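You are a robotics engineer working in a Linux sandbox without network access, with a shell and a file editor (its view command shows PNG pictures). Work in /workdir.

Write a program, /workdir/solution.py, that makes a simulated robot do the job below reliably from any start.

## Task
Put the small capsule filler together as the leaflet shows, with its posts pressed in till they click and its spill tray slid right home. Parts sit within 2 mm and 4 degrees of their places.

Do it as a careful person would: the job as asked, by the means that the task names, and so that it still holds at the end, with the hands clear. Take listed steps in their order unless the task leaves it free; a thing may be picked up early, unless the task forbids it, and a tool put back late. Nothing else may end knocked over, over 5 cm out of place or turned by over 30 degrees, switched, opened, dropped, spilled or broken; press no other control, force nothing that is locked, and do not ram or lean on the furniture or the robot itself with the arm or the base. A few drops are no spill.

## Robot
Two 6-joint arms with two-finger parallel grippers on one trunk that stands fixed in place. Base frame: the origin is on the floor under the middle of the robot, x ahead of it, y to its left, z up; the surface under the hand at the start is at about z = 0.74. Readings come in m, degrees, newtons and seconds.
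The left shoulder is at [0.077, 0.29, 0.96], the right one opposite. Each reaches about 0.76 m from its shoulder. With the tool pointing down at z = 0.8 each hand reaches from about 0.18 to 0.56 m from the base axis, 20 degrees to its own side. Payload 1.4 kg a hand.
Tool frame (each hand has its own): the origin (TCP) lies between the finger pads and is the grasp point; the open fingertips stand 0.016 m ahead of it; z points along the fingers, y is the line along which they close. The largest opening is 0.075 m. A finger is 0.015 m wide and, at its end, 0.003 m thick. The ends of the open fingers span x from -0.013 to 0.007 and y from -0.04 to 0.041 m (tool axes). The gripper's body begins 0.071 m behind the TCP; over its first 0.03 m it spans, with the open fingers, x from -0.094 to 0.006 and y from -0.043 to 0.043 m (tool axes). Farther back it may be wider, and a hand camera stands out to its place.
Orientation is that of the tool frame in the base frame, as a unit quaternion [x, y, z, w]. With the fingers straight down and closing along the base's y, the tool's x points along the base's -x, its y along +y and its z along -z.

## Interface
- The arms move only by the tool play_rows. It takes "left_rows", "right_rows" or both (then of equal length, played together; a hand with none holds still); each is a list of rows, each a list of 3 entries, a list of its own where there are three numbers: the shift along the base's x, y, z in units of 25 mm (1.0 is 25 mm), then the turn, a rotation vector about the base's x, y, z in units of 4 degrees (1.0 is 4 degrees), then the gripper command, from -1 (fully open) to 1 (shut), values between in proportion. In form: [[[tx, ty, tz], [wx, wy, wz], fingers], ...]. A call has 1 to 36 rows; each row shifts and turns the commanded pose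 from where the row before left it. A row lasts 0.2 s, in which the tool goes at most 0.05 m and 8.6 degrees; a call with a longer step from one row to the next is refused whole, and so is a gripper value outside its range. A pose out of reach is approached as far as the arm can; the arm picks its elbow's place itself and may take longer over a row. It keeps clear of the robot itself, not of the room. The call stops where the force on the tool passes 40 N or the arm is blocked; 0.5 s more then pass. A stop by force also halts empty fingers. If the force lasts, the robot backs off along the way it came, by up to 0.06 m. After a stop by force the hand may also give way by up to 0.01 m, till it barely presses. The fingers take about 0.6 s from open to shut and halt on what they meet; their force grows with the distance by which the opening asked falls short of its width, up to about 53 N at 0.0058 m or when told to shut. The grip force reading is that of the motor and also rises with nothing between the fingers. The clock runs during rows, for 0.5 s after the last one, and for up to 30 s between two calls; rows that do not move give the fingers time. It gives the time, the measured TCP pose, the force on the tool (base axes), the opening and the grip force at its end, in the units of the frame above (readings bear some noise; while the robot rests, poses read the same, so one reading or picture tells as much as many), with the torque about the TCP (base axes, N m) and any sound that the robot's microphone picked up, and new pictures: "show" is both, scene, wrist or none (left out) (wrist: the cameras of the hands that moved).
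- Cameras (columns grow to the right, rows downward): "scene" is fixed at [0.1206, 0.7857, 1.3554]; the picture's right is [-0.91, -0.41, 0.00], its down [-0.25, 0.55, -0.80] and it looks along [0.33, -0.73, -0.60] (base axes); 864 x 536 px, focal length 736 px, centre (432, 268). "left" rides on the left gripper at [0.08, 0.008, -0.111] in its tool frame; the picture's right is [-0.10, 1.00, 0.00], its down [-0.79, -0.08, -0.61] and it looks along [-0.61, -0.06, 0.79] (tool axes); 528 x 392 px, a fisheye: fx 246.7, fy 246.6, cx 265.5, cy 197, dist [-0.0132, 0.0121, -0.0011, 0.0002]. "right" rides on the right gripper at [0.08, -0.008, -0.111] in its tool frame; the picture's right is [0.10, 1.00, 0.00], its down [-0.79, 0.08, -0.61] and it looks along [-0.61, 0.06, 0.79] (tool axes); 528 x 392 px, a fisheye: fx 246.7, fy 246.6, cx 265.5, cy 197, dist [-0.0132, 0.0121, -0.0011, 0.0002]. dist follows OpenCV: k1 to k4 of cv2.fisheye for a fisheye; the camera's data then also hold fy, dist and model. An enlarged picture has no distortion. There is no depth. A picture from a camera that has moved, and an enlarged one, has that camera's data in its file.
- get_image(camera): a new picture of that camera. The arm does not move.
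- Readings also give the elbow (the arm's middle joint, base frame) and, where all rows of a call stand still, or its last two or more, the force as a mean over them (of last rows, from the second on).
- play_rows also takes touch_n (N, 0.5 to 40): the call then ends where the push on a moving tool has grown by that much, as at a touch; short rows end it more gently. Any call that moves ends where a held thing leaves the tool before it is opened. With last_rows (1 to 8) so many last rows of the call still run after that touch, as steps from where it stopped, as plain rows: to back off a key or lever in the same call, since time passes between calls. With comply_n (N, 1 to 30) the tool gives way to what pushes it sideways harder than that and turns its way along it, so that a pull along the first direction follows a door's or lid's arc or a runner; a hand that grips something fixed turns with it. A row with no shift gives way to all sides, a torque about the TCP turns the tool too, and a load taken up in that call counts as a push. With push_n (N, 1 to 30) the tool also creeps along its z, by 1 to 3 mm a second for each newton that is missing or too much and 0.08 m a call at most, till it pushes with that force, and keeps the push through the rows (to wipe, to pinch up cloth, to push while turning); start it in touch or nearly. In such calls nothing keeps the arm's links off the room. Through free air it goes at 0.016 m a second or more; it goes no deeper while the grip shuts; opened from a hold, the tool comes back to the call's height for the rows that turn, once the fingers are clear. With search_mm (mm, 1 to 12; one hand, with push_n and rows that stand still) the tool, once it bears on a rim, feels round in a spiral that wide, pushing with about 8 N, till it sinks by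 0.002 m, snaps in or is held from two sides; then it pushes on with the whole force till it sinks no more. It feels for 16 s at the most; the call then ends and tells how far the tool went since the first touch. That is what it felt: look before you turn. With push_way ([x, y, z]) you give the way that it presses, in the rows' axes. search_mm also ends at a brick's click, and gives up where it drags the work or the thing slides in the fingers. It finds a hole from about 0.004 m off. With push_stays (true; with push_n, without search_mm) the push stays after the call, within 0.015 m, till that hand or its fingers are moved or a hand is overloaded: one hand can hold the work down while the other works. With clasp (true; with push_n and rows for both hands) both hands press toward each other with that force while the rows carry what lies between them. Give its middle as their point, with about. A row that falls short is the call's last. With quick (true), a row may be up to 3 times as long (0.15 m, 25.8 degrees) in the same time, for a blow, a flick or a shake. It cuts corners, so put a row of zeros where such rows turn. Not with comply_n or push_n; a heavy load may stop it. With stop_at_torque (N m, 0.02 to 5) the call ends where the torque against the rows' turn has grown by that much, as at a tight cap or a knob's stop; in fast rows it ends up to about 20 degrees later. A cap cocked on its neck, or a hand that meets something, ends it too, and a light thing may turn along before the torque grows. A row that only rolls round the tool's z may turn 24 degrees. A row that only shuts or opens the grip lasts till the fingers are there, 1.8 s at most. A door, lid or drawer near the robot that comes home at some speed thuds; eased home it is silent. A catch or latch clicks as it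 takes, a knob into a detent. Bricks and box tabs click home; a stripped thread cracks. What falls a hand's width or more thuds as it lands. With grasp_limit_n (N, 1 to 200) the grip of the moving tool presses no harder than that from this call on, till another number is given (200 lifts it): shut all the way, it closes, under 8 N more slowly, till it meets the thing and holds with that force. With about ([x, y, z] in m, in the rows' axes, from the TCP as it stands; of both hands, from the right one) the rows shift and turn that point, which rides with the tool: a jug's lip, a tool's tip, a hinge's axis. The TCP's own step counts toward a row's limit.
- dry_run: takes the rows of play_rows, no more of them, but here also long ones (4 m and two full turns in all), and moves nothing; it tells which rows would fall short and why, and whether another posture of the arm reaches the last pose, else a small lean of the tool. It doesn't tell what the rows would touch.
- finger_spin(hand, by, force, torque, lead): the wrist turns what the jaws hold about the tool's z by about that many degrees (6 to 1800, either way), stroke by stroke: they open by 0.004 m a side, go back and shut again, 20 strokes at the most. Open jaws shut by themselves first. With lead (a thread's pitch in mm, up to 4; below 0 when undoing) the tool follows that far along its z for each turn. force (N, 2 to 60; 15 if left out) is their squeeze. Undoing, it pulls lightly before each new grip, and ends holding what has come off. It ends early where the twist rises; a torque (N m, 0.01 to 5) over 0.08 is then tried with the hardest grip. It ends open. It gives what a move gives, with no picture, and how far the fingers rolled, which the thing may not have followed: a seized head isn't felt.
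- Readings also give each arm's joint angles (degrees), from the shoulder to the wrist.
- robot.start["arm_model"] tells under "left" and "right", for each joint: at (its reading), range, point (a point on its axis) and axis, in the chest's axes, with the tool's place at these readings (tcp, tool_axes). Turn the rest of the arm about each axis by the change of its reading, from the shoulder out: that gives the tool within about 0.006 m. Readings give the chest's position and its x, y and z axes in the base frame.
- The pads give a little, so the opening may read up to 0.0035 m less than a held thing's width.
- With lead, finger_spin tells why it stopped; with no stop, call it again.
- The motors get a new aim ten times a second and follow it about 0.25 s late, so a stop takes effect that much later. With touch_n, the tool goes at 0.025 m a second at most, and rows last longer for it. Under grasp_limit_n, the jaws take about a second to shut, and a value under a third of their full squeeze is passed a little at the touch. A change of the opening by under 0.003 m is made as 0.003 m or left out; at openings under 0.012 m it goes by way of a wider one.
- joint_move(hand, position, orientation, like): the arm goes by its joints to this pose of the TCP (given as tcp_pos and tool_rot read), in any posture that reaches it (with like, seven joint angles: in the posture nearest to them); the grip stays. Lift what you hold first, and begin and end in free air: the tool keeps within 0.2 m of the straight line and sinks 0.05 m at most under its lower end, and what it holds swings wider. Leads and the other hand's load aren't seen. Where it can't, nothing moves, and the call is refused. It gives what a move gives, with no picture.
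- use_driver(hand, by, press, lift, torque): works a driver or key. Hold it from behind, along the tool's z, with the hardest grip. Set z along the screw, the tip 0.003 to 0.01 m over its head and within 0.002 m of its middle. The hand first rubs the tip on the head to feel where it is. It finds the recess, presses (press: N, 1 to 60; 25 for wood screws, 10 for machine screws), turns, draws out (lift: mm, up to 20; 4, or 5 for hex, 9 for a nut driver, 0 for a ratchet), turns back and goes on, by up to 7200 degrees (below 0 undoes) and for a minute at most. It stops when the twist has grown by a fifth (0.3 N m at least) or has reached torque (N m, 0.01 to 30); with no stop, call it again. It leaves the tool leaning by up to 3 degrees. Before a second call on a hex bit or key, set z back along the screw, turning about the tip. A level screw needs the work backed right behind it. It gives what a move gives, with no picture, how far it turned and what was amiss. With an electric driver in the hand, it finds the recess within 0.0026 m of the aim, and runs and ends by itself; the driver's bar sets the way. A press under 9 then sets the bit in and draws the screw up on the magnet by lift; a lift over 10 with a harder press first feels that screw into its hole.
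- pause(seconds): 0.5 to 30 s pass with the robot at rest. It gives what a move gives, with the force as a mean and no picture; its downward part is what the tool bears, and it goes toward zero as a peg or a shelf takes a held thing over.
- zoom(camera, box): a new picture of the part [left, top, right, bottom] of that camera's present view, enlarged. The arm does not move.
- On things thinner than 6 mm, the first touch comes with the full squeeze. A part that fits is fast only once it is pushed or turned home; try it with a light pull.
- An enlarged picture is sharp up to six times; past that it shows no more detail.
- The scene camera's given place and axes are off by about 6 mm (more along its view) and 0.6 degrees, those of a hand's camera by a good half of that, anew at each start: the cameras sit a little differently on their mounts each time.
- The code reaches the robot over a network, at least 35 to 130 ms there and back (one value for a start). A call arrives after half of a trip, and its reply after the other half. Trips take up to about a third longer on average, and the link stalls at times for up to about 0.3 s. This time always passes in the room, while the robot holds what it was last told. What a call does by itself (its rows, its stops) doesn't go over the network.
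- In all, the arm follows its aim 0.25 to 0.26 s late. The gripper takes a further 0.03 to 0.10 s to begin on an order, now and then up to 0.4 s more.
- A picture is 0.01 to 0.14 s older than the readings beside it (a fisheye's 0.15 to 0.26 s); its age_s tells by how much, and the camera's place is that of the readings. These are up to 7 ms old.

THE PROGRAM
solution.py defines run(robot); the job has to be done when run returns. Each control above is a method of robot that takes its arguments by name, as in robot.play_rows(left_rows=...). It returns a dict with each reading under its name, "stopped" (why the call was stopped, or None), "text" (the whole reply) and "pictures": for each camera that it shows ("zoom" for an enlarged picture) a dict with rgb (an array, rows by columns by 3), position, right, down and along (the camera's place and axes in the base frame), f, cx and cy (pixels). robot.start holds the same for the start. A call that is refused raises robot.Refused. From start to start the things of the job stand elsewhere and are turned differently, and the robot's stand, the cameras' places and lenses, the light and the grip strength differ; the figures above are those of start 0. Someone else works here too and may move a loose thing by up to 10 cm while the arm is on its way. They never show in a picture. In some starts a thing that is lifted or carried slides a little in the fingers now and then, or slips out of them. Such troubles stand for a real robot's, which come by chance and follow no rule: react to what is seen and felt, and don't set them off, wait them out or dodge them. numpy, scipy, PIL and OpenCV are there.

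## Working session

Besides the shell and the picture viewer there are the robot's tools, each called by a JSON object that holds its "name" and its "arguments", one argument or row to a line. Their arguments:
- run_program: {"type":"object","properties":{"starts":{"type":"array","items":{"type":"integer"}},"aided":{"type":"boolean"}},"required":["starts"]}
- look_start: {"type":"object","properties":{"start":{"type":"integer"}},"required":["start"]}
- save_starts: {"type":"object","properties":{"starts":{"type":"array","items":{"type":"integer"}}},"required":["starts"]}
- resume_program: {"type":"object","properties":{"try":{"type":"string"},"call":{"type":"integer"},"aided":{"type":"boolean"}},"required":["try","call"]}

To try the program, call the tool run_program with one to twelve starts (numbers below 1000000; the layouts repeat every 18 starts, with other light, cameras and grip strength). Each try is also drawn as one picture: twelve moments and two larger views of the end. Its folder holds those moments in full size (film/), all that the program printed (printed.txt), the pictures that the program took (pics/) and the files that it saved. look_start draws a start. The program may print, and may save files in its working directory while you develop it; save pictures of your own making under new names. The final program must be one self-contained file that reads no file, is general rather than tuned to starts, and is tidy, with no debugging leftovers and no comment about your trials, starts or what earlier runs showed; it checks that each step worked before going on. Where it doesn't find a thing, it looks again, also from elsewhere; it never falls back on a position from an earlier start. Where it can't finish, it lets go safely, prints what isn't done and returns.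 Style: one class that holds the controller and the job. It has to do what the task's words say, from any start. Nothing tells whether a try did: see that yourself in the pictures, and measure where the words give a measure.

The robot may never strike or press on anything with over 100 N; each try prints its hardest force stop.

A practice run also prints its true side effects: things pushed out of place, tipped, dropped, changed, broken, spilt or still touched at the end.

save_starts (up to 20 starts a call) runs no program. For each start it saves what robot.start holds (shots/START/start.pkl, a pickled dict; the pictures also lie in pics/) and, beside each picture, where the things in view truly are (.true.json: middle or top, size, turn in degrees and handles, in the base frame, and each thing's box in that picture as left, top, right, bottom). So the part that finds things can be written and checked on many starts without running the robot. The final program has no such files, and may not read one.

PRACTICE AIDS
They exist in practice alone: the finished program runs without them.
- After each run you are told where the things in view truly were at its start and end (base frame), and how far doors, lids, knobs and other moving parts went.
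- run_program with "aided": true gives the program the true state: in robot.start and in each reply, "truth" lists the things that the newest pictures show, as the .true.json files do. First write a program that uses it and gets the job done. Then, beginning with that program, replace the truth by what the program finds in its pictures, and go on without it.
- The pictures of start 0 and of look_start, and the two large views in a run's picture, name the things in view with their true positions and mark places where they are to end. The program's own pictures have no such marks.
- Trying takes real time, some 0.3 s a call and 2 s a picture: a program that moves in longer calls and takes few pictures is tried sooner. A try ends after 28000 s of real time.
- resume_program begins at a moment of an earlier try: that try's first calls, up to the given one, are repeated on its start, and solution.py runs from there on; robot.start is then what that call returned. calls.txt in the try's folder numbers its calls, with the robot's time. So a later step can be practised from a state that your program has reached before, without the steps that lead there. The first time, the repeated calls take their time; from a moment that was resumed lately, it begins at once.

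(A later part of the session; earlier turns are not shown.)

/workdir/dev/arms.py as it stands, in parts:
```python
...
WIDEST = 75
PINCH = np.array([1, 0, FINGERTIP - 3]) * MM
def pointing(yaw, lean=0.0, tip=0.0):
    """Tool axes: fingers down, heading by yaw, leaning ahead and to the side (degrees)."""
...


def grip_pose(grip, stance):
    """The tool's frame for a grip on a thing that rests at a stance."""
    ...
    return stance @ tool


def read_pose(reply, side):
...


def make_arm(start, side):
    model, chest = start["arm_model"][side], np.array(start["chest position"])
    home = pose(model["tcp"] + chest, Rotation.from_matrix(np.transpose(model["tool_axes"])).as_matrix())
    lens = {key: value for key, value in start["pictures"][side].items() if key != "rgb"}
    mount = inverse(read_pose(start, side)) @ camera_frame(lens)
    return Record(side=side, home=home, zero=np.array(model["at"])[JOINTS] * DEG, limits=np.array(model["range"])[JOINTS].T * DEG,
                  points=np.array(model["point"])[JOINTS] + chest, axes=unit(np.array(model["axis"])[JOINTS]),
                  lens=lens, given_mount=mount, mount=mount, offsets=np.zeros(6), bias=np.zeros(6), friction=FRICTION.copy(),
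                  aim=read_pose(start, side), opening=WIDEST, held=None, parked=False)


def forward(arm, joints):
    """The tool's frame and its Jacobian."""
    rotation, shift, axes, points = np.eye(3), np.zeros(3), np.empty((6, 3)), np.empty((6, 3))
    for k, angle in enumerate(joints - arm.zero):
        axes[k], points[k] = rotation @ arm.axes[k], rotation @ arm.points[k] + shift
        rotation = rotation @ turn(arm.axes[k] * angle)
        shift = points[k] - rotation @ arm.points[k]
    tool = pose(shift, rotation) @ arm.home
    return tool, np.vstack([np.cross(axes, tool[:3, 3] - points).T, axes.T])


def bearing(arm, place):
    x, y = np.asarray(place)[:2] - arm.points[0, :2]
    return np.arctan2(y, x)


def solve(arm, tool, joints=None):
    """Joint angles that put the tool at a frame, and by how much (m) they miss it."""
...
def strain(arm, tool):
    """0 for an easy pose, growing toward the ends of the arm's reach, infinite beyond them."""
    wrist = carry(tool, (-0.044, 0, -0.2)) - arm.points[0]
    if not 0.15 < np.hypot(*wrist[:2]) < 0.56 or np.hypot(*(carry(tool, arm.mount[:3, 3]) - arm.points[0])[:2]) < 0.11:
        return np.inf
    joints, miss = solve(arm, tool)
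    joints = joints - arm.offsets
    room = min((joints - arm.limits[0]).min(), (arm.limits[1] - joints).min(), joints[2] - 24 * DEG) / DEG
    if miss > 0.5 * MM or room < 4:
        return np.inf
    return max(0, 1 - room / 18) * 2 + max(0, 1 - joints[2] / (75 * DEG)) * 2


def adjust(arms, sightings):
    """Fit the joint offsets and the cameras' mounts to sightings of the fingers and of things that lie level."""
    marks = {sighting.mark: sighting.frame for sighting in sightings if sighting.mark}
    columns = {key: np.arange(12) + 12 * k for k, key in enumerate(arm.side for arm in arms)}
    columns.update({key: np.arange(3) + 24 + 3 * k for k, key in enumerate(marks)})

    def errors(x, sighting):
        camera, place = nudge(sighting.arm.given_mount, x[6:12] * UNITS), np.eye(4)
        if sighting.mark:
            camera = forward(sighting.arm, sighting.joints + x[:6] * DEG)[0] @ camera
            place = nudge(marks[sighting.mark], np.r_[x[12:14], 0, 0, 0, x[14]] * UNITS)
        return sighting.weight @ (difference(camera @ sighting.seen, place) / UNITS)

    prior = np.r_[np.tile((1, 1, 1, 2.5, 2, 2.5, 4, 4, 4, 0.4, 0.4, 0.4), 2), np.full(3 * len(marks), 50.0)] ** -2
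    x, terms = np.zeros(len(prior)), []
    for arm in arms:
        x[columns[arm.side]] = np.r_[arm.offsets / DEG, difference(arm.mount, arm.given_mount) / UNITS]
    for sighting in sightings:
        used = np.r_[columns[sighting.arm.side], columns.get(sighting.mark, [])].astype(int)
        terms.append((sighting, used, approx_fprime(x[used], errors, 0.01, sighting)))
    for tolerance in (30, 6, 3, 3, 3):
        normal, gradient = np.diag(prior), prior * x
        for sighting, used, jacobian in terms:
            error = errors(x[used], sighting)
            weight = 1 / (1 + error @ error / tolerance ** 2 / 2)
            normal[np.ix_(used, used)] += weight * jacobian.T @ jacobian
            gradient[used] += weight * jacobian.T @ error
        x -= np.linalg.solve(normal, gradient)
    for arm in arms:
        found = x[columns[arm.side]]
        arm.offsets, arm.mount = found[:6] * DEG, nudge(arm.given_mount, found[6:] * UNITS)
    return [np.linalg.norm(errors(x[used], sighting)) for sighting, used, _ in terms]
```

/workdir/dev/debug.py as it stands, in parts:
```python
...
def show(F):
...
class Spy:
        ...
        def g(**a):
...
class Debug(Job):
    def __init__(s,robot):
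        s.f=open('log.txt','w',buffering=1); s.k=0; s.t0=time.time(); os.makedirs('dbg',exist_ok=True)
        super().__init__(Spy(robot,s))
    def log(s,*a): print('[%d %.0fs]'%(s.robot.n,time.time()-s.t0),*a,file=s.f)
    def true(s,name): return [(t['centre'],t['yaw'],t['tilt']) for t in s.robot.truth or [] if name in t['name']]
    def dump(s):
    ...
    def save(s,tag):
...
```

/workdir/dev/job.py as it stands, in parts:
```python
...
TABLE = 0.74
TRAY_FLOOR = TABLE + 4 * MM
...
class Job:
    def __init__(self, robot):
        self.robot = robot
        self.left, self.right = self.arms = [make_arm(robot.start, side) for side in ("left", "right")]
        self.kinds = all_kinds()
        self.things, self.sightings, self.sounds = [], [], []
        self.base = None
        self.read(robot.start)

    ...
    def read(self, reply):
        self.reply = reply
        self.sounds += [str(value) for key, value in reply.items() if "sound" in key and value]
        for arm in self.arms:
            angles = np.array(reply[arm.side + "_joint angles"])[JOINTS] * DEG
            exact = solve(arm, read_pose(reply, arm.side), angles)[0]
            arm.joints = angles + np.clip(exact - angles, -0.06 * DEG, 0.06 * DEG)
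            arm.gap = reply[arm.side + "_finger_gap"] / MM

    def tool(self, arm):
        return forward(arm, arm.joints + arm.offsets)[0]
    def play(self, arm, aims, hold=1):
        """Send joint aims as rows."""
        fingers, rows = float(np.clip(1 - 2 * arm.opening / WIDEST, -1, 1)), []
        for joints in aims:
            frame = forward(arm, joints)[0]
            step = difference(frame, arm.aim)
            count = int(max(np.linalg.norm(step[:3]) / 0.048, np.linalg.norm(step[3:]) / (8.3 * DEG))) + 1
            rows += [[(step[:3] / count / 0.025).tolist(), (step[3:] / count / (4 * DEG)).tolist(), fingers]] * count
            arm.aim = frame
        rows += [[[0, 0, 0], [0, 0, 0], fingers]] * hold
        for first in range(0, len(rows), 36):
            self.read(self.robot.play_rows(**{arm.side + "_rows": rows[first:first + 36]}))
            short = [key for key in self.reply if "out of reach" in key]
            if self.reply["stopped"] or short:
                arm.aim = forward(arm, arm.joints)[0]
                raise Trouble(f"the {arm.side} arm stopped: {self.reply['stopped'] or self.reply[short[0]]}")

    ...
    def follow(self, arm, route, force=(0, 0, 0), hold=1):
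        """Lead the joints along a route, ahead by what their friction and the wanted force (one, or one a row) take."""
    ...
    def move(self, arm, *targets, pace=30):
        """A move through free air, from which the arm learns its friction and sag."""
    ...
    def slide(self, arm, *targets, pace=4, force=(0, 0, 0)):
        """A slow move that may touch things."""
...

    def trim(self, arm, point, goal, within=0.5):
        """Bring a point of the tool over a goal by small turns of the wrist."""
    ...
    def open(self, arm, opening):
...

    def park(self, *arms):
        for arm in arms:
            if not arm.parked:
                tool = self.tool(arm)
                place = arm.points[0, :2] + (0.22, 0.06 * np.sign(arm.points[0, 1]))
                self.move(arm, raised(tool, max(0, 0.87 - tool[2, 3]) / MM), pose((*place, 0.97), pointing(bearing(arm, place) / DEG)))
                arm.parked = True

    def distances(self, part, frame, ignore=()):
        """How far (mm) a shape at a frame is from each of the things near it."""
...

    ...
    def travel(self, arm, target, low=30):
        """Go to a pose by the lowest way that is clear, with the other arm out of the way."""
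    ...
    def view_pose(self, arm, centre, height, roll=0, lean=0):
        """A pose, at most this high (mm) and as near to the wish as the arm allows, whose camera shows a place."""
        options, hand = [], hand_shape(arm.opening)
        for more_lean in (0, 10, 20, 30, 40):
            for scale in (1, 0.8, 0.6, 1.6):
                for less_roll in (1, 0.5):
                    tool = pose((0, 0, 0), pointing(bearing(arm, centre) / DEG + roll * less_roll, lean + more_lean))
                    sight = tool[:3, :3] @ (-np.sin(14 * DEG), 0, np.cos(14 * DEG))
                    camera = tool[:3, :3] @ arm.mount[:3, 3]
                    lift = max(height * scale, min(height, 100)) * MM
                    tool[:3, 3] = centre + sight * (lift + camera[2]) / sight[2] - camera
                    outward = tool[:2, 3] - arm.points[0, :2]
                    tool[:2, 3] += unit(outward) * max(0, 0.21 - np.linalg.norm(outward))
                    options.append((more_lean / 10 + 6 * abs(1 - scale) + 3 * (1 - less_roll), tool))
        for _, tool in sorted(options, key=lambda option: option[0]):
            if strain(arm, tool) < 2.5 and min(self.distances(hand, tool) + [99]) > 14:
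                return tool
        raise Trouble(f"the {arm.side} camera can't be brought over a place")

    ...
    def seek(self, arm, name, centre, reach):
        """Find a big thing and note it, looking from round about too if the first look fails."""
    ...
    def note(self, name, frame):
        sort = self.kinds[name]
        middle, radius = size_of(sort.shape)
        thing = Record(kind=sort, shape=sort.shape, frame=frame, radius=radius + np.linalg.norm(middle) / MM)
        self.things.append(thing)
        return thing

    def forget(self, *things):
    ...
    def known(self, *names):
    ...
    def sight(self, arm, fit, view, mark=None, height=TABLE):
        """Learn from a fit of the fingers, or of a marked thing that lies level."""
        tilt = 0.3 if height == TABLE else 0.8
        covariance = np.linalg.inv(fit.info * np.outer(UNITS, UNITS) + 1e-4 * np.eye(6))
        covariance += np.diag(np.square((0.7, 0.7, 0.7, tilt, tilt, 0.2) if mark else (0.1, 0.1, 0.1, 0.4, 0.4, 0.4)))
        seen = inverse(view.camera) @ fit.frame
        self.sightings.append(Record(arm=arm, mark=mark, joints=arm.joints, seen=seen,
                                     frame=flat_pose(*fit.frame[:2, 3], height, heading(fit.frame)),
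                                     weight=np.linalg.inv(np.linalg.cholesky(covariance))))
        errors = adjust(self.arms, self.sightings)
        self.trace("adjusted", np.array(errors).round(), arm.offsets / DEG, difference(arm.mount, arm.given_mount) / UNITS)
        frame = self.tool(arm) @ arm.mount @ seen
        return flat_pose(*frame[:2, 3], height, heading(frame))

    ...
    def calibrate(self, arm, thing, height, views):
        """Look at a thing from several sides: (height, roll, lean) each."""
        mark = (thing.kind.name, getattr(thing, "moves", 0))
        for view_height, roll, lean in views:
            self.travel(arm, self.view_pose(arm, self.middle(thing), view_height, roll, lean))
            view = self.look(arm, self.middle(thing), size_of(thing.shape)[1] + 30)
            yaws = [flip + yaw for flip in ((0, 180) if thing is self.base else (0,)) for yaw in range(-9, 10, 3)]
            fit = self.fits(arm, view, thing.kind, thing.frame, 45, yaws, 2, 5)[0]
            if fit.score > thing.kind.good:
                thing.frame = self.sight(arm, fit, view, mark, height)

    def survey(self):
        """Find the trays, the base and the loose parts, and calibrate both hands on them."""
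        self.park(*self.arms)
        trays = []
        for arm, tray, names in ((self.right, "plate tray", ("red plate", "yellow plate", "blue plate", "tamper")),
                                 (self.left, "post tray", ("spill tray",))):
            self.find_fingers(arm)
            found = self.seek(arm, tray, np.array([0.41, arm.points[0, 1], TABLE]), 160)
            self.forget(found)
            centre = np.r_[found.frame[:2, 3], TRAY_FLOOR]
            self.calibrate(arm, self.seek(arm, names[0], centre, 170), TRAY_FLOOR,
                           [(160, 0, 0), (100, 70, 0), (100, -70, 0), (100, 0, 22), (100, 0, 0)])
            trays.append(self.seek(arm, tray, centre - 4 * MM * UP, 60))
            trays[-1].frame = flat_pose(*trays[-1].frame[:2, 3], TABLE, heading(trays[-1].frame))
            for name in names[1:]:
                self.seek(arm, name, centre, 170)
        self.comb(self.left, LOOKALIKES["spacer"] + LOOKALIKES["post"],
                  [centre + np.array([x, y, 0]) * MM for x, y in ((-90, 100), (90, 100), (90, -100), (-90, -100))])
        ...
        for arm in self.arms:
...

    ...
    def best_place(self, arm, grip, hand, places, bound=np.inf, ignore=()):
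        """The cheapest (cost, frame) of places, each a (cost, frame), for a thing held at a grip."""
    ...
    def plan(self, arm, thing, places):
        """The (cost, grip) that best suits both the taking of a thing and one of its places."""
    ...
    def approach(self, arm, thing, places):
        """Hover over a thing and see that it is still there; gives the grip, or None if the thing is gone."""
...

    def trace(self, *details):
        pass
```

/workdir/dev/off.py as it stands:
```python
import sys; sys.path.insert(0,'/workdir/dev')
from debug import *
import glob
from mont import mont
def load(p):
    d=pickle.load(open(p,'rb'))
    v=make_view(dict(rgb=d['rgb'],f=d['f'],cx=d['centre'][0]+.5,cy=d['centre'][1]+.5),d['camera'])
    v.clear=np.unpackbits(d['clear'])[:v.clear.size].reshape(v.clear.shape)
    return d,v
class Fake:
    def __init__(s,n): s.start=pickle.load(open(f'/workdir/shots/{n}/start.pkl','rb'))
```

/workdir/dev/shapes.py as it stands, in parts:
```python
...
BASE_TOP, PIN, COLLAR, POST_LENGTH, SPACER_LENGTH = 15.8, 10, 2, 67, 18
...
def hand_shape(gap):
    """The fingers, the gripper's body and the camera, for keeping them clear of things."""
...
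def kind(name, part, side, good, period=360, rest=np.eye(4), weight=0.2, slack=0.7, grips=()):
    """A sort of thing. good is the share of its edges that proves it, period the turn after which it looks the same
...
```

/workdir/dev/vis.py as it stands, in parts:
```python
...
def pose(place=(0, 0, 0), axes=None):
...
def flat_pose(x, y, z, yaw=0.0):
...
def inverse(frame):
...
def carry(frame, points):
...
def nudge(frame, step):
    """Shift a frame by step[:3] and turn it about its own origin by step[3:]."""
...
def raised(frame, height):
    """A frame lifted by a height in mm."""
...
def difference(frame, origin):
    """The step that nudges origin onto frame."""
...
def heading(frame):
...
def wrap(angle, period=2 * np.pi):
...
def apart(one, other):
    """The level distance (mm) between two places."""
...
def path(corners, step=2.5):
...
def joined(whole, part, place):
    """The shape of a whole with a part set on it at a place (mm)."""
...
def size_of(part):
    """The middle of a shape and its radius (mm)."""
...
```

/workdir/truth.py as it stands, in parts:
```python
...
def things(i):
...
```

```bash
cd /workdir; python3 - <<'E'
s=open('dev/job.py').read()
s=s.replace("for more_lean in (0, 10, 20, 30, 40):","for slant in (0, 10, 20, 30, 40):").replace("lean + more_lean))","slant))").replace("(more_lean / 10 + 6","(abs(slant - lean) / 10 + 6").replace("(100, 0, 22)","(100, 0, 20)")
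open('dev/job.py','w').write(s)
E
grep -v "^.\{0,12\} #" runs/015_start17/log.txt | cut -c1-200; grep -n "adjusted\|plate" runs/015_start9/log.txt | cut -c1-200; grep "base" runs/015_start17/log.txt; cat runs/015_start17/calls.txt | tail -2
```

```text
[6 4s] adjusted [1.] [0. 0. 0. 0. 0. 0.] [ 5.71 -2.15 -3.95 -0.07  0.27  0.07]
[12 8s] adjusted [1. 1.] [ 0.    0.8   0.78  5.3  -0.07 -0.03] [ 5.56 -2.15 -4.07 -0.07  0.34  0.07]
[14 10s] adjusted [1. 6. 1.] [-0.    0.12  0.35  2.08 -0.23  1.18] [ 5.86 -2.02 -3.83 -0.01  0.18  0.08]
[16 12s] adjusted [1. 6. 1. 2.] [0.06 0.45 0.14 2.01 0.6  1.58] [ 6.11 -2.17 -3.61 -0.08  0.05  0.07]
[18 14s] adjusted [1. 6. 1. 2. 1.] [0.02 0.43 0.07 1.81 0.53 1.45] [ 5.98 -2.15 -3.72 -0.06  0.12  0.06]
[20 16s] adjusted [1. 6. 1. 2. 2. 7.] [0.05 0.41 0.05 2.15 0.57 1.46] [ 6.05 -2.25 -3.63 -0.11  0.07  0.06]
[32 23s] adjusted [1. 6. 1. 2. 2. 7. 1.] [0. 0. 0. 0. 0. 0.] [ 2.09 -0.55 -6.9  -0.    0.21  0.01]
[39 29s] adjusted [1. 6. 1. 2. 2. 7. 1. 1.] [-0.02  0.43  0.38  2.18 -2.49 -0.12] [ 2.02 -0.44 -6.94  0.05  0.25  0.01]
[41 32s] adjusted [1. 6. 1. 2. 2. 7. 1. 1. 1.] [ 0.01  0.49  0.61  2.66 -2.27  0.3 ] [ 2.01 -0.39 -6.95  0.07  0.26  0.02]
[43 34s] adjusted [1. 6. 1. 2. 2. 7. 1. 1. 1. 1.] [-0.01  0.14  1.12  2.29 -2.56  1.51] [ 2.19 -0.67 -6.85 -0.05  0.17 -0.01]
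[45 36s] adjusted [1. 6. 1. 2. 2. 7. 1. 2. 1. 1. 2.] [-0.    0.27  0.97  2.49 -2.48  1.82] [ 2.32 -0.68 -6.71 -0.03  0.1  -0.04]
[47 38s] adjusted [1. 6. 1. 2. 2. 7. 1. 2. 1. 2. 2. 2.] [-0.    0.19  1.05  2.52 -2.44  1.85] [ 2.45 -0.59 -6.6   0.01  0.03 -0.03]
[61 52s] adjusted [1. 6. 1. 2. 2. 7. 1. 2. 2. 2. 2. 2. 1.] [-0.   -0.32  1.64  2.15 -2.38  1.79] [ 2.24 -0.53 -6.66  0.03  0.12 -0.01]
[63 54s] adjusted [1. 6. 1. 2. 2. 7. 2. 2. 1. 2. 2. 2. 2. 2.] [ 0.   -0.22  1.53  2.45 -2.36  1.79] [ 2.62 -0.51 -6.34  0.02 -0.08  0.01]
[65 57s] adjusted [1. 6. 1. 2. 2. 7. 3. 2. 2. 2. 2. 2. 2. 2. 4.] [ 0.01 -0.24  1.52  2.68 -2.39  2.06] [ 2.97 -0.63 -5.87 -0.03 -0.31  0.01]
[67 59s] adjusted [1. 6. 1. 2. 2. 7. 3. 3. 2. 2. 2. 2. 3. 3. 3. 3.] [ 0.01 -0.22  1.5   2.75 -2.39  2.25] [ 2.99 -0.73 -5.81 -0.07 -0.33 -0.  ]
[70 62s] adjusted [1. 6. 1. 2. 1. 7. 3. 3. 2. 2. 2. 2. 3. 3. 3. 3. 3.] [0.26 0.27 0.3  1.88 0.63 1.18] [ 6.32 -2.49 -3.47 -0.18 -0.05 -0.01]
[72 64s] adjusted [2. 6. 2. 2. 1. 7. 3. 3. 2. 2. 2. 2. 3. 3. 3. 3. 4. 3.] [0.61 0.4  0.07 2.18 1.11 1.25] [ 6.23 -2.86 -3.36 -0.35 -0.04 -0.05]
[74 67s] adjusted [2. 6. 1. 2. 2. 7. 3. 3. 1. 2. 2. 2. 3. 3. 3. 3. 3. 5. 4.] [ 0.44  0.5  -0.03  2.16  0.98  1.31] [ 6.48 -2.82 -3.15 -0.36 -0.17  0.  ]
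[76 69s] adjusted [2. 6. 1. 2. 2. 7. 3. 3. 1. 2. 2. 2. 3. 3. 3. 3. 3. 4. 5. 3.] [ 0.57  0.54 -0.07  2.16  1.08  1.42] [ 6.57 -2.8  -3.08 -0.33 -0.21 -0.03]
[76 69s]     red plate (410.0 -192.8 744.0 yaw 90.0 tilt 0.0) 0.00
[76 69s]     plate tray (490.2 -228.9 740.0 yaw 89.7 tilt 0.0) 0.00
[76 69s]     yellow plate (572.9 -193.0 739.0 yaw 89.9 tilt 0.8) 0.00
[76 69s]     blue plate (489.7 -192.4 742.7 yaw 89.8 tilt 0.2) 0.00
[76 69s]     tamper (488.9 -316.5 742.0 yaw -0.3 tilt 1.9) 0.00
[76 69s]     spill tray (359.4 293.4 744.0 yaw -62.4 tilt 0.0) 0.00
[76 69s]     post tray (449.1 317.4 740.0 yaw 89.4 tilt 0.0) 0.00
[76 69s]     spacer (439.2 425.0 742.6 yaw 0.1 tilt 0.4) 0.84
[76 69s]     lying spacer (503.4 486.1 749.1 yaw 85.1 tilt 89.9) 0.57
[76 69s]     lying spacer (492.8 467.1 751.9 yaw 99.5 tilt 89.9) 0.45
[76 69s]     racked post (532.9 400.2 743.1 yaw -0.4 tilt 0.8) 0.55
[76 69s]     racked post (531.4 344.1 743.8 yaw -0.0 tilt 0.7) 0.52
[76 69s]     racked post (529.4 286.1 743.3 yaw 0.2 tilt 0.3) 0.64
[76 69s]     spacer (586.9 181.6 741.8 yaw -0.0 tilt 0.3) 0.66
[76 69s]     racked post (528.6 230.5 742.8 yaw -0.5 tilt 0.6) 0.53
[76 69s]     lying spacer (511.8 170.2 749.3 yaw 150.9 tilt 89.9) 0.56
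[76 69s]     base (517.3 26.5 740.0 yaw 19.4 tilt 0.0) 0.00
[76 69s] saved survey
2:[6 4s] adjusted [1.] [0. 0. 0. 0. 0. 0.] [-0.18  0.24 -1.91 -0.09  0.29  0.09]
3:[8 6s] #2 plate tray 0.61 0.60 0.60 0.53 0.38 (433.1 -380.1 756.9 yaw 86.9 tilt 10.6) 511
4:[10 8s] #3 red plate 0.66 0.66 0.66 0.56 0.55 (347.5 -359.1 744.2 yaw 86.1 tilt 7.8) 210
5:[12 9s] #4 red plate 0.74 0.74 0.74 0.61 0.58 (333.6 -352.9 736.8 yaw 86.9 tilt 9.6) 154
6:[12 9s] adjusted [1. 2.] [ 0.03  0.23  0.33  5.42 -2.87 -0.43] [-0.32  0.11 -2.01 -0.15  0.36  0.09]
7:[14 11s] #5 red plate 0.80 0.75 0.62 0.49 0.45 (288.5 -324.4 750.6 yaw 88.0 tilt 3.0) 154
8:[14 11s] adjusted [1. 2. 3.] [-0.08  0.9   1.53  7.19 -3.32 -4.01] [-0.24  0.56 -1.94  0.09  0.31  0.07]
9:[16 13s] #6 red plate 0.85 0.85 0.85 0.64 0.64 (268.6 -328.0 748.0 yaw 91.3 tilt 2.3) 154
10:[16 13s] adjusted [1. 4. 3. 2.] [-0.    1.04  1.82  7.05 -2.15 -2.43] [ 0.01  0.24 -1.7  -0.07  0.18  0.07]
[59 49s] #34 base 0.46 0.46 0.46 0.46 0.46 (510.7 11.8 734.9 yaw 18.5 tilt 0.5) 579
[61 51s] #35 base 0.55 0.54 0.54 0.47 0.31 (508.3 13.3 737.4 yaw 18.0 tilt 0.1) 542
[63 54s] #36 base 0.57 0.57 0.57 0.45 0.29 (508.4 11.3 741.1 yaw 18.0 tilt 0.5) 498
[65 57s] #37 base 0.62 0.62 0.62 0.62 0.47 (512.1 15.2 740.0 yaw 18.2 tilt 0.3) 528
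[67 59s] #38 base 0.55 0.55 0.55 0.47 0.26 (509.3 16.0 740.2 yaw 18.6 tilt 0.4) 542
[70 62s] #39 base 0.64 0.64 0.64 0.64 0.49 (516.4 25.3 740.2 yaw 19.2 tilt 1.1) 554
[72 64s] #40 base 0.51 0.51 0.51 0.51 0.38 (519.8 26.5 740.8 yaw 19.1 tilt 1.2) 525
[74 67s] #41 base 0.50 0.50 0.50 0.37 0.37 (514.5 29.8 742.2 yaw 19.6 tilt 0.8) 553
[76 69s] #42 base 0.61 0.61 0.60 0.60 0.43 (517.8 25.6 741.3 yaw 19.4 tilt 0.6) 502
[76 69s]     base (517.3 26.5 740.0 yaw 19.4 tilt 0.0) 0.00
75 150.2 s play_rows
76 150.3 s zoom
```

```bash
cd /workdir/dev; cat > t2.py <<'E'
from off import *
from scipy.optimize import least_squares
d=pickle.load(open('/workdir/runs/015_start17/survey.state','rb'))
S=d['sightings']; arms=d['arms']
truth={'red plate':flat_pose(.421,-.192,.744,90*DEG),'spill tray':flat_pose(.367+0.013*np.sin(62*DEG),.293+0.013*np.cos(62*DEG),.744,-62*DEG),'base':flat_pose(.528,.025,.74,19*DEG)}
for a in arms:
  for mode in ('joints','joints+tcp'):
    ss=[s for s in S if s.arm is a]
    def err(x,ret=0):
        m=nudge(a.given_mount,x[6:12]*UNITS); rows=[x[:12]/(5,5,5,5,5,5,4,4,4,.4,.4,.4),x[12:18]/(1e-3 if mode=='joints' else 5),x[18:]/np.tile((.5,.5,.5),2)]; raw=[]
        keys=sorted({s.mark[0] for s in ss if s.mark})
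        for s in ss:
            if s.mark:
                T=forward(a,s.joints+x[:6]*DEG)[0]@nudge(np.eye(4),x[12:18]*UNITS); k=18+3*keys.index(s.mark[0])
                e=difference(T@m@s.seen,nudge(truth[s.mark[0]],np.r_[x[k:k+2],0,0,0,x[k+2]]*UNITS))/UNITS
            else: e=difference(m@s.seen,np.eye(4))/UNITS
            rows.append(s.weight@e); raw.append(e)
        return raw if ret else np.concatenate(rows)
    r=least_squares(err,np.ones(24)*.0001,loss='soft_l1',x_scale=1.,diff_step=None,method='trf',max_nfev=200)
    print(a.side,mode,'cost',r.cost,r.x[:6],r.x[6:12],r.x[12:18])
    print(np.array(err(r.x,1)))
    for s in ss[1::3]: print('tcp err',difference(forward(a,s.joints+r.x[:6]*DEG)[0]@nudge(np.eye(4),r.x[12:18]*UNITS),forward(a,s.joints)[0])/UNITS)
E
python3 t2.py
```

```text
left joints cost 66.80038537781424 [-2.03  1.07 -0.72  2.11 -2.85  1.09] [ 1.19  0.08 -7.01  0.22  0.53  0.15] [-0. -0.  0.  0.  0.  0.]
[[-0.25 -0.03  0.34  0.25  0.01  0.13]
 [-0.64 -0.37 -0.03  0.05 -0.5  -0.07]
 [ 0.32  2.71  2.08 -0.38 -1.49  0.16]
 [ 0.21 -2.42  1.47  0.09 -0.23 -0.25]
 [-0.45  1.61  4.98  0.2  -0.77 -0.01]
 [-1.76  1.39  0.    0.09 -0.36  0.25]
 [-1.88 -1.04 -1.69 -0.75 -0.48 -0.22]
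 [-3.43 -4.18 -0.05 -1.47 -0.14 -0.05]
 [ 2.88  0.15 -0.42 -0.14 -1.04  0.17]
 [ 0.04  1.46 -0.28 -0.56 -0.82  0.18]]
tcp err [-6.02  2.35 -1.24 -2.93  2.37  3.17]
tcp err [-6.02  1.66 -4.08 -2.91  2.6   1.85]
tcp err [-0.03 13.36 -9.79 -1.24  3.36  2.19]
left joints+tcp cost 52.26949890083502 [-2.15  0.97 -2.48  4.33 -2.81  0.82] [ 2.05 -0.55 -6.93 -0.    0.24  0.01] [-0.02 -1.39  9.16  0.17  0.35  0.22]
[[-0.02 -0.    0.02  0.02 -0.29 -0.  ]
 [-4.55 -0.56 -0.07  0.1  -0.12 -0.09]
 [ 0.38  3.58  0.93 -0.44 -1.07  0.14]
 [-1.14 -1.66  0.28  0.27  0.06 -0.27]
 [ 2.48  1.89  3.46  0.43 -0.38  0.03]
 [-2.9   1.64 -0.75  0.2   0.04  0.23]
 [-1.1  -1.08 -1.58 -0.36 -0.25 -0.23]
 [-0.41 -0.76  0.58 -1.06  0.28 -0.03]
 [ 0.21 -0.15 -0.29  0.12 -0.94  0.15]
 [ 0.74  1.46 -0.14 -0.17 -0.58  0.17]]
tcp err [-6.78  1.45 -1.71 -3.11  3.05  2.8 ]
tcp err [-0.3   1.05 -5.72 -2.8   3.3   1.48]
tcp err [ 4.34 16.19 -9.34 -1.06  3.98  1.81]
right joints cost 51.0340260693305 [-0.35  1.55 -1.73  2.01  0.97  1.32] [ 6.14 -2.76 -3.42 -0.3   0.   -0.04] [-0.  0.  0. -0. -0. -0.]
[[-0.09  0.03  0.11 -0.13 -0.51 -0.16]
 [-1.14 -0.4  -2.82  1.12 -6.43  0.33]
 [ 0.12  2.07  1.09 -0.79 -0.51 -0.02]
 [-0.29 -1.77 -0.28  0.34 -1.91 -0.24]
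 [ 0.76  1.11  0.84  0.08 -0.56  0.11]
 [-0.21 -1.9  -4.24  0.97 -6.54 -0.01]
 [-1.41  0.85 -0.09 -0.04  0.17  0.19]
 [ 0.98 -1.59 -1.09  1.13 -0.3  -0.3 ]
 [-3.44  2.26  0.54  0.16  0.14 -0.06]
 [ 0.23 -1.52  0.87  0.2   0.08 -0.06]]
tcp err [-0.74 -4.72 -2.37 -1.52  1.42 -1.65]
tcp err [ 0.96 -4.01 -3.17 -0.92  1.61 -1.95]
tcp err [-1.35 -7.64 -7.92 -1.78  1.76 -1.75]
right joints+tcp cost 47.79966419501549 [-0.42  1.37 -1.93  2.43  0.98  0.85] [ 5.73 -2.15 -3.94 -0.07  0.26  0.08] [-0.03  0.95  2.56 -0.33 -0.29  0.11]
[[-0.02  0.    0.01  0.11 -0.25 -0.05]
 [-1.87 -0.42 -3.05  1.23 -6.39  0.34]
 [-0.27  1.63  0.46 -0.8  -0.39  0.01]
 [ 0.15 -2.04 -0.71  0.35 -1.97 -0.22]
 [ 1.61  1.4   0.23  0.07 -0.56  0.15]
 [-0.46 -1.91 -4.5   1.07 -6.51  0.01]
 [-0.59  1.23 -0.01 -0.09  0.14  0.2 ]
 [ 0.18 -1.24 -0.87  1.13 -0.3  -0.28]
 [-1.82  1.06  1.06  0.03  0.16 -0.05]
 [ 1.05 -1.18  1.02  0.16  0.06 -0.05]]
tcp err [-1.49 -4.91 -2.68 -1.14  1.27 -1.36]
tcp err [ 1.75 -3.66 -3.85 -0.71  1.43 -1.56]
tcp err [-2.07 -7.21 -7.75 -1.55  1.92 -1.33]
```

```bash
cd /workdir/dev; cat > t2.py <<'E'
from off import *
from scipy.optimize import least_squares
d=pickle.load(open('/workdir/runs/015_start17/survey.state','rb'))
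S=d['sightings']; arms=d['arms']
truth={'red plate':flat_pose(.421,-.192,.744,90*DEG),'spill tray':flat_pose(.367+0.013*np.sin(62*DEG),.293+0.013*np.cos(62*DEG),.744,-62*DEG),'base':flat_pose(.528,.025,.74,19*DEG)}
def lever(a,q):
    T,J=forward(a,q); p=T[:3,:3]@np.array([-.03,0,-.1])
    return -(J[2]+np.cross(J[3:].T,p)[:,2])
for a in arms:
  ss=[s for s in S if s.arm is a]
  L=np.array([lever(a,s.joints) for s in ss]); print(L)
  if a.side=='right': ss=[s for i,s in enumerate(ss) if i not in (1,5)]
  for mode in ('free','j','j flex','j base','j flex base','j gain', 'j wrist'):
    def err(x,ret=0):
        m=nudge(a.given_mount,x[6:12]*UNITS); e=1e-3
        rows=[x[:12]/(3,3,3,5,5,5,4,4,4,.4,.4,.4),x[12:18]/(10 if 'flex' in mode else e),x[18:24]/(50 if mode=='free' else .5),x[24:30]/(np.array((10,10,10,2,2,2)) if 'base' in mode else e),x[30:36]/(2 if 'gain' in mode else e),x[36:42]/(np.array((15,15,15,2,2,2)) if 'wrist' in mode else e)]; raw=[]
        keys=sorted({s.mark[0] for s in ss if s.mark})
        for s in ss:
            if s.mark:
                q=s.joints+(x[:6]+x[12:18]*(lever(a,s.joints)-L.mean(0))+x[30:36]*(s.joints-ss[2].joints))*DEG
                q5=q.copy(); q5[5]=0; T5=forward(a,q5)[0]
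                T=nudge(pose(a.points[0]),x[24:30]*UNITS)@pose(-a.points[0])@T5@nudge(np.eye(4),x[36:42]*UNITS)@inverse(T5)@forward(a,q)[0]; k=18+3*keys.index(s.mark[0])
                e=difference(T@m@s.seen,nudge(truth[s.mark[0]],np.r_[x[k:k+2],0,0,0,x[k+2]]*UNITS))/UNITS
            else: e=difference(m@s.seen,np.eye(4))/UNITS
            rows.append(s.weight@e); raw.append(e)
        return raw if ret else np.concatenate(rows)
    x=np.zeros(42)
    for i in range(3): x-=np.linalg.lstsq(approx_fprime(x,err,1e-2),err(x),rcond=None)[0]
    print(a.side,mode,'cost %.1f'%(err(x)@err(x)),x[:6],*[x[k:k+6] for k in (12,24,30,36) if abs(x[k:k+6]).max()>.01],x[18:24] if mode=='free' else '')
E
python3 t2.py
```

```text
[[-0.    0.24  0.24 -0.01  0.   -0.  ]
 [-0.    0.34  0.23 -0.01  0.   -0.  ]
 [-0.    0.31  0.23  0.    0.01 -0.  ]
 [ 0.    0.3   0.23  0.   -0.01  0.  ]
 [-0.    0.26  0.27  0.05 -0.    0.  ]
 [ 0.    0.34  0.22 -0.01 -0.    0.  ]
 [-0.    0.53  0.29  0.04 -0.    0.  ]
 [-0.    0.51  0.28  0.03 -0.02 -0.  ]
 [-0.    0.52  0.28  0.03  0.    0.  ]
 [-0.    0.53  0.3   0.04 -0.    0.  ]]
left free cost 65.9 [-0.51 -0.31  1.63  2.75 -2.42  2.37] [-17.7   -6.3    0.18 -21.55  -3.62   0.35]
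left j cost 317.6 [-2.04  1.25 -1.01  2.19 -2.8   1.41] 
left j flex cost 148.1 [-2.05  3.86 -4.6   4.69 -2.91  1.33] [ -0.    -6.89   3.15   2.67 -42.73   1.64] 
left j base cost 63.4 [-0.23  1.82 -0.21  4.09 -2.48  2.34] [18.58  7.5  -4.26 -0.87 -1.35  0.11] 
left j flex base cost 57.8 [-0.44  0.91 -0.66  4.71 -2.47  2.16] [ -0.     1.44  -4.57   7.44 -11.43   0.8 ] [17.03  5.24 -8.1  -0.62 -0.85  0.2 ] 
left j gain cost 114.8 [-0.9   4.35 -4.73  4.67 -2.44  1.38] [-1.53 -1.76 -0.1  -0.22  1.43 -0.13] 
left j wrist cost 200.7 [-2.35  0.88 -1.67  4.31 -2.46  1.03] [-6.34 -4.38  7.4   0.16 -0.25 -0.11] 
[[ 0.    0.24  0.24 -0.01  0.   -0.  ]
 [-0.    0.41  0.24 -0.01  0.   -0.  ]
 [-0.    0.35  0.24  0.01 -0.01  0.  ]
 [-0.    0.39  0.24 -0.    0.01 -0.  ]
 [-0.    0.34  0.27  0.05  0.   -0.  ]
 [-0.    0.41  0.24 -0.01  0.   -0.  ]
 [-0.    0.52  0.31  0.06 -0.    0.  ]
 [-0.    0.53  0.29  0.03  0.02  0.  ]
 [-0.    0.53  0.29  0.04 -0.03 -0.  ]
 [-0.    0.53  0.31  0.06  0.   -0.  ]]
right free cost 64.9 [-0.16  0.75 -0.36  2.03  1.16  1.98] [-6.01 -1.8  -1.04 -7.6  -1.52 -0.85]
right j cost 94.6 [-0.34  1.46 -1.54  1.88  1.13  1.51] 
right j flex cost 62.3 [-0.36  1.72 -1.83  1.96  1.08  1.51] [ -0.    -1.02   1.85  -2.68 -21.62   0.46] 
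right j base cost 56.1 [ 0.3   2.14 -0.39  1.83  0.86  1.82] [ 8.78 -3.16 -0.78  0.44 -1.38  0.13] 
right j flex base cost 50.4 [ 0.17  1.55 -0.69  1.83  0.75  1.75] [ -0.    -0.35  -1.25  -1.23 -12.38   0.31] [ 6.5  -2.58 -0.54 -0.11 -0.73  0.07] 
right j gain cost 52.4 [-0.08  1.78 -1.94  2.07  1.18  1.48] [-0.56  0.23  0.42  0.33  1.04 -0.06] 
right j wrist cost 59.5 [-0.49  1.16 -1.86  2.6   1.05  1.2 ] [-0.41  1.75  4.47  0.26 -0.05  0.17] 
```

```bash
cd /workdir; python3 - <<'E'
s=open('dev/arms.py').read()
s=s.replace("aim=read_pose(start, side), opening","shift=np.zeros(3), aim=None, opening")
s=s.replace('''    return tool, np.vstack([np.cross(axes, tool[:3, 3] - points).T, axes.T])''','''    jacobian = np.vstack([np.cross(axes, tool[:3, 3] - points).T, axes.T])
    tool[:3, 3] += arm.shift
    return tool, jacobian''')
s=s.replace("x, y = np.asarray(place)[:2] - arm.points[0, :2]","x, y = np.asarray(place)[:2] - arm.points[0, :2] - arm.shift[:2]")
s=s.replace("wrist = carry(tool, (-0.044, 0, -0.2)) - arm.points[0]\n    if not 0.15 < np.hypot(*wrist[:2]) < 0.56 or np.hypot(*(carry(tool, arm.mount[:3, 3]) - arm.points[0])[:2]) < 0.11:",
 "shoulder = arm.points[0] + arm.shift\n    if not 150 < apart(carry(tool, (-0.044, 0, -0.2)), shoulder) < 560 or apart(carry(tool, arm.mount[:3, 3]), shoulder) < 110:")
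a=s.index("def adjust(")
s=s[:a]+'''def adjust(arms, sightings):
    """Fit each arm's joint offsets, camera mount and shift to sightings of the fingers and of things that lie level."""
    marks = {sighting.mark: sighting.frame for sighting in sightings if sighting.mark}
    columns = {arm.side: np.arange(15) + 15 * k for k, arm in enumerate(arms)}
    columns.update({mark: np.arange(3) + 30 + 3 * k for k, mark in enumerate(marks)})

    def errors(x, sighting):
        arm = sighting.arm
        camera, place = nudge(arm.given_mount, x[6:12] * UNITS), np.eye(4)
        if sighting.mark:
            camera = pose(x[12:15] * MM - arm.shift) @ forward(arm, sighting.joints + x[:6] * DEG)[0] @ camera
            place = nudge(marks[sighting.mark], np.r_[x[15:17], 0, 0, 0, x[17]] * UNITS)
        return sighting.weight @ (difference(camera @ sighting.seen, place) / UNITS)

    prior = np.diag(np.r_[np.tile((1, 1.2, 1.2, 3.5, 2.5, 3, 4, 4, 4, 0.4, 0.4, 0.4, 99, 99, 99), 2), np.full(3 * len(marks), 99.0)] ** -2)
    x, terms = np.zeros(len(prior)), []
    for arm in arms:
        x[columns[arm.side]] = np.r_[arm.offsets / DEG, difference(arm.mount, arm.given_mount) / UNITS, arm.shift / MM]
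        usual = forward(arm, solve(arm, pose((0.38, 0.6 * arm.points[0, 1], 0.85), pointing(0)))[0])[1]
        fingertip = np.c_[usual[:3] * DEG / MM, np.zeros((3, 6)), np.eye(3)] / 5
        prior[np.ix_(columns[arm.side], columns[arm.side])] += fingertip.T @ fingertip
    for sighting in sightings:
        used = np.r_[columns[sighting.arm.side], columns.get(sighting.mark, [])].astype(int)
        terms.append((sighting, used, approx_fprime(x[used], errors, 0.01, sighting)))
    for tolerance in (30, 6, 3, 2.5, 2.5):
        normal, gradient = prior.copy(), prior @ x
        for sighting, used, jacobian in terms:
            error = errors(x[used], sighting)
            weight = 1 / (1 + error @ error / tolerance ** 2 / 2)
            normal[np.ix_(used, used)] += weight * jacobian.T @ jacobian
            gradient[used] += weight * jacobian.T @ error
        x -= np.linalg.solve(normal, gradient)
    for arm in arms:
        found = x[columns[arm.side]]
        arm.offsets, arm.mount, arm.shift = found[:6] * DEG, nudge(arm.given_mount, found[6:12] * UNITS), found[12:] * MM
    return [np.linalg.norm(errors(x[used], sighting)) for sighting, used, _ in terms]
'''
open('dev/arms.py','w').write(s)
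s=open('dev/job.py').read()
s=s.replace("exact = solve(arm, read_pose(reply, arm.side), angles)[0]","exact = solve(arm, pose(arm.shift) @ read_pose(reply, arm.side), angles)[0]")
s=s.replace('''            arm.gap = reply[arm.side + "_finger_gap"] / MM
''','''            arm.gap = reply[arm.side + "_finger_gap"] / MM
            arm.aim = arm.joints if arm.aim is None else arm.aim
''')
s=s.replace('''            frame = forward(arm, joints)[0]
            step = difference(frame, arm.aim)
''','''            step = difference(forward(arm, joints)[0], forward(arm, arm.aim)[0])
''').replace("            arm.aim = frame\n","            arm.aim = joints\n").replace("arm.aim = forward(arm, arm.joints)[0]","arm.aim = arm.joints")
s=s.replace("difference(arm.mount, arm.given_mount) / UNITS)\n        frame","arm.shift / MM)\n        frame")
s=s.replace('''                    outward = tool[:2, 3] - arm.points[0, :2]
''','''                    outward = (tool[:3, 3] - arm.points[0] - arm.shift)[:2]
''')
s=s.replace('''        place = arm.points[0, :2] + (0.22''','''        place = (arm.points[0] + arm.shift)[:2] + (0.22''')
a=s.index("    def trace(")
s=s[:a]+'''    def take(self, arm, thing, grip):
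        """Go down round a thing and shut the fingers on it; false if they came up empty."""
        stance = self.stance(arm, thing)
        tool, frame = grip_pose(grip, stance), stance @ thing.kind.rest
        self.move(arm, raised(tool, 4), pace=8)
        self.trim(arm, PINCH, carry(tool, PINCH), 1.0)
        self.slide(arm, tool, pace=3)
        self.trace("at grip", difference(self.tool(arm), tool) / UNITS)
        return self.shut(arm, thing, frame, grip)

    def shut(self, arm, thing, frame, grip):
        self.open(arm, 0)
        self.trace("gap", arm.gap, grip.width)
        if not grip.width - 6 < arm.gap < grip.width + 2:
            self.open(arm, grip.opening)
            return False
        thing.grip, thing.gap, thing.opening = inverse(self.tool(arm)) @ frame, arm.gap, grip.opening
        thing.pinched = carry(inverse(frame), carry(grip_pose(grip, frame @ inverse(thing.kind.rest)), PINCH))
        thing.grip[1, 3] -= carry(thing.grip, thing.pinched)[1]
        self.forget(thing)
        arm.held = thing
        return True

    def release(self, arm, rise=30):
        """Open the fingers and lift them off; gives the thing."""
        thing = arm.held
        thing.frame, arm.held = self.tool(arm) @ thing.grip, None
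        arm.opening = min(thing.opening, thing.gap + 12)
        self.follow(arm, [arm.joints] * 3)
        self.move(arm, raised(self.tool(arm), rise), pace=8)
        return thing

    # ---- the base

    def base_places(self):
        """Where the base could stand, in easy reach of both hands and with its open side toward the left one."""
        trays = np.array([tray.frame[:3, 3] for tray in self.known("post tray", "plate tray")])
        room_needed = joined(self.base.kind.shape, self.kinds["spill tray"].shape, (0, -56, BASE_TOP))
        places = []
        for x in trays[:, 0].min() + np.arange(-0.05, 0.08, 0.02):
            for y in trays[:, 1].mean() + np.arange(-0.06, 0.061, 0.015):
                frame = flat_pose(x, y, TABLE, bearing(self.right, (x, y)) + np.pi)
                reach = np.array([apart((x, y), arm.points[0]) for arm in self.arms])
                near = np.array(self.distances(room_needed, frame, [self.base]))
                places.append((np.sum(((reach - 390) / 80) ** 2) + 4 * np.exp(-near / 12).sum(), frame))
        return sorted(places, key=lambda place: place[0])

    def place_base(self):
        """Carry the base, just above the table, to where both hands can work on it."""
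        base = self.base
        for _ in range(5):
            goal = self.base_places()[0][1]
            self.trace("base goal", base.frame, goal)
            if apart(goal[:3, 3], base.frame[:3, 3]) < 25 and abs(wrap(heading(goal) - heading(base.frame))) < 15 * DEG:
                return
            places = [(abs(off) / 12, goal @ flat_pose(0, 0, 0, off * DEG)) for off in (0, 10, -10, 45, -45, 90, -90)]
            arm = min(self.arms, key=lambda arm: self.plan(arm, base, places)[0])
            grip = self.approach(arm, base, places)
            if grip and self.take_base(arm, grip):
                place = self.best_place(arm, base.grip, hand_shape(WIDEST), places)[1]
                self.move(arm, raised(self.tool(arm), 12), pace=5)
                self.trace("lifted", self.tool(arm) @ base.grip, arm.gap)
                self.travel(arm, raised(place @ inverse(base.grip), 12), low=8)
                self.trace("carried", self.tool(arm) @ base.grip, arm.gap)
                self.slide(arm, raised(place @ inverse(base.grip), -2), pace=3)
                self.trace("set", self.tool(arm) @ base.grip, arm.gap)
                self.release(arm)
            self.forget(base)
            self.base = base = self.seek(arm, "base", np.r_[base.frame[:2, 3], TABLE], 120)
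            self.calibrate(arm, base, TABLE, [(70, 0, 10)])

    def take_base(self, arm, grip):
        """Hook one finger over the base's front, set the other down behind the back stop, and shut them."""
        base = self.base
        tool = grip_pose(grip, base.frame)
        front = -base.frame[:3, 1] * MM
        self.move(arm, raised(pose(3 * front) @ tool, 7), pace=5)
        self.trace("hook", difference(self.tool(arm), tool) / UNITS)
        self.slide(arm, raised(pose(-4 * front) @ tool, 7), pace=3)
        self.trace("hooked", difference(self.tool(arm), tool) / UNITS)
        self.slide(arm, raised(pose(-4 * front) @ tool, -5), pace=3)
        self.trace("down", difference(self.tool(arm), tool) / UNITS)
        return self.shut(arm, base, base.frame, grip)

'''+s[a:]
s=s.replace('''mark = (thing.kind.name, getattr(thing, "moves", 0))''','''mark = thing.number''')
s=s.replace("radius=radius + np.linalg.norm(middle) / MM)","radius=radius + np.linalg.norm(middle) / MM, number=self.noted)").replace('''        middle, radius = size_of(sort.shape)
        thing''','''        middle, radius = size_of(sort.shape)
        self.noted += 1
        thing''').replace("        self.base = None\n","        self.base, self.noted = None, 0\n")
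open('dev/job.py','w').write(s)
s=open('dev/debug.py').read()
s+='''
def guard(f):
    def run(robot):
        try: f(robot)
        except Exception as e:
            open('log.txt','a').write(traceback.format_exc()); print('EXC',repr(e)[:150])
    return run
'''
s=s.replace("print('[%d %.0fs]'%(s.robot.n,time.time()-s.t0),*a,file=s.f)","print('[%d]'%s.robot.n,*a,file=s.f)").replace("open('log.txt','w',buffering=1)","open('log.txt','a',buffering=1)")
open('dev/debug.py','w').write(s)
E
cat > dev/t3.py <<'E'
from off import *
sys.path.insert(0,'/workdir'); import os; os.chdir('/workdir')
from truth import things
N={'filler base':'base','spill tray':'spill tray','spacer':'spacer','post tray':'post tray','plate tray':'plate tray','narrow tamper':'tamper','narrow body plate':'blue plate','narrow middle plate':'yellow plate','narrow capping plate':'red plate','guide post':'racked post'}
def world(n):
    j=Job(Fake(n))
    for t in things(n):
        if t['name'] not in N: continue
        k=N[t['name']]; c=t['centre']; z=TABLE if k in('base','post tray','plate tray') or (k=='spacer' and c[2]<.7505) else TRAY_FLOOR
        F=flat_pose(c[0],c[1],z,t['yaw']*DEG)
        if k=='spill tray': F=F@pose((0,.013,0))
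        if k=='spacer' and t['tilt']>45: k='lying spacer'; F=F@flat_pose(0,0,0,np.pi/2)@j.kinds[k].rest
        x=j.note(k,F)
        if k=='base': j.base=x
    return j
if __name__=='__main__':
  for n in range(18):
    j=world(n); t=time.time(); P=j.base_places(); goal=P[0][1]
    places = [(abs(off) / 12, goal @ flat_pose(0, 0, 0, off * DEG)) for off in (0, 10, -10, 45, -45, 90, -90)]
    r=[j.plan(a,j.base,places) for a in j.arms]
    print(n,show(j.base.frame),show(goal),'%.1f'%P[0][0],[round(apart(goal[:3,3],a.points[0])) for a in j.arms],[(round(c,1),g and (g.heading,g.lean)) for c,g in r],'%.1fs'%(time.time()-t))
E
cd dev; python3 t3.py 2>&1 | sed 's/np.float64//g'
```

```text
0 (363.0 0.0 740.0 yaw 171.0 tilt 0.0) (354.0 -4.5 740.0 yaw -134.9 tilt 0.0) 1.5 [423, 417] [((0.0), (180, 8)), ((0.0), (180, 8))] 0.2s
1 (441.0 -68.0 740.0 yaw 99.0 tilt 0.0) (395.0 -68.0 740.0 yaw -145.3 tilt 0.0) 2.1 [498, 407] [((1.5), (180, 32)), ((1.1), (180, 0))] 0.2s
2 (401.0 92.0 740.0 yaw -139.0 tilt 0.0) (313.0 14.5 740.0 yaw -128.8 tilt 0.0) 0.1 [382, 404] [((0.0), (180, 8)), ((0.9), (180, 24))] 0.1s
3 (451.0 101.0 740.0 yaw -52.0 tilt 0.0) (320.0 62.5 740.0 yaw -125.7 tilt 0.0) 1.3 [352, 446] [((0.0), (0, 8)), ((1.3), (180, 16))] 0.2s
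4 (496.0 51.0 740.0 yaw 7.0 tilt 0.0) (391.0 23.5 740.0 yaw -135.7 tilt 0.0) 1.5 [431, 463] [((1.0), (0, 24)), ((8.6), (0, 24))] 0.2s
5 (443.0 42.0 740.0 yaw 63.0 tilt 0.0) (400.0 9.5 740.0 yaw -137.7 tilt 0.0) 1.4 [447, 460] [((0.5), (0, 8)), ((8.5), (0, 24))] 0.2s
6 (439.0 -152.0 740.0 yaw -65.0 tilt 0.0) (310.0 -89.5 740.0 yaw -139.9 tilt 0.0) 2.0 [463, 327] [((1.5), (0, 32)), ((0.0), (180, 8))] 0.1s
7 (420.0 -105.0 740.0 yaw -111.0 tilt 0.0) (341.0 -68.0 740.0 yaw -140.4 tilt 0.0) 3.5 [463, 364] [((0.7), (0, 8)), ((0.0), (180, 8))] 0.2s
8 (439.0 15.0 740.0 yaw -121.0 tilt 0.0) (358.0 -3.5 740.0 yaw -135.2 tilt 0.0) 0.4 [425, 420] [((0.0), (180, 8)), ((0.4), (180, 8))] 0.1s
9 (463.0 -85.0 740.0 yaw -53.0 tilt 0.0) (339.0 -99.0 740.0 yaw -144.2 tilt 0.0) 2.5 [487, 344] [((1.2), (0, 24)), ((0.0), (180, 8))] 0.2s
10 (420.0 36.0 740.0 yaw -38.0 tilt 0.0) (305.0 9.0 740.0 yaw -128.4 tilt 0.0) 0.2 [380, 395] [((0.0), (0, 8)), ((0.0), (180, 8))] 0.1s
11 (443.0 -21.0 740.0 yaw -157.0 tilt 0.0) (316.0 -40.0 740.0 yaw -134.6 tilt 0.0) 0.4 [426, 365] [((0.1), (180, 8)), ((0.4), (180, 16))] 0.1s
12 (337.0 49.0 740.0 yaw 56.0 tilt 0.0) (318.0 32.0 740.0 yaw -127.8 tilt 0.0) 0.8 [372, 420] [((0.0), (180, 8)), ((7.5), (0, 8))] 0.2s
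13 (378.0 51.0 740.0 yaw 178.0 tilt 0.0) (381.0 33.0 740.0 yaw -134.0 tilt 0.0) 1.3 [418, 463] [((0.0), (180, 8)), ((0.8), (180, 16))] 0.2s
14 (489.0 -35.0 740.0 yaw -46.0 tilt 0.0) (412.0 -52.0 740.0 yaw -144.8 tilt 0.0) 2.4 [498, 431] [((1.2), (0, 16)), ((0.0), (180, 8))] 0.2s
15 (438.0 -76.0 740.0 yaw 95.0 tilt 0.0) (410.0 -48.0 740.0 yaw -144.3 tilt 0.0) 2.3 [494, 432] [((1.6), (180, 32)), ((1.5), (180, 8))] 0.2s
16 (403.0 3.0 740.0 yaw -93.0 tilt 0.0) (361.0 0.0 740.0 yaw -135.1 tilt 0.0) 0.6 [425, 425] [((0.0), (0, 8)), ((0.0), (180, 8))] 0.2s
17 (528.0 25.0 740.0 yaw 19.0 tilt 0.0) (410.0 33.5 740.0 yaw -136.4 tilt 0.0) 1.9 [440, 483] [((2.6), (0, 32)), ((8.8), (0, 32))] 0.2s
```

```bash
cd /workdir; sed -i 's|np.sum(((reach - 390) / 80) \*\* 2)|np.sum(((reach - 390) / (55, 100)) ** 2)|' dev/job.py; cat > solution.py <<'E'
import sys; sys.path.insert(0,'/workdir/dev')
from debug import *
@guard
def run(robot):
    s=Debug(robot); s.keep=0
    s.survey()
    s.dump()
    s.save('survey')
    s.place_base()
    s.save('base')
E
```

```text
(no output)
```

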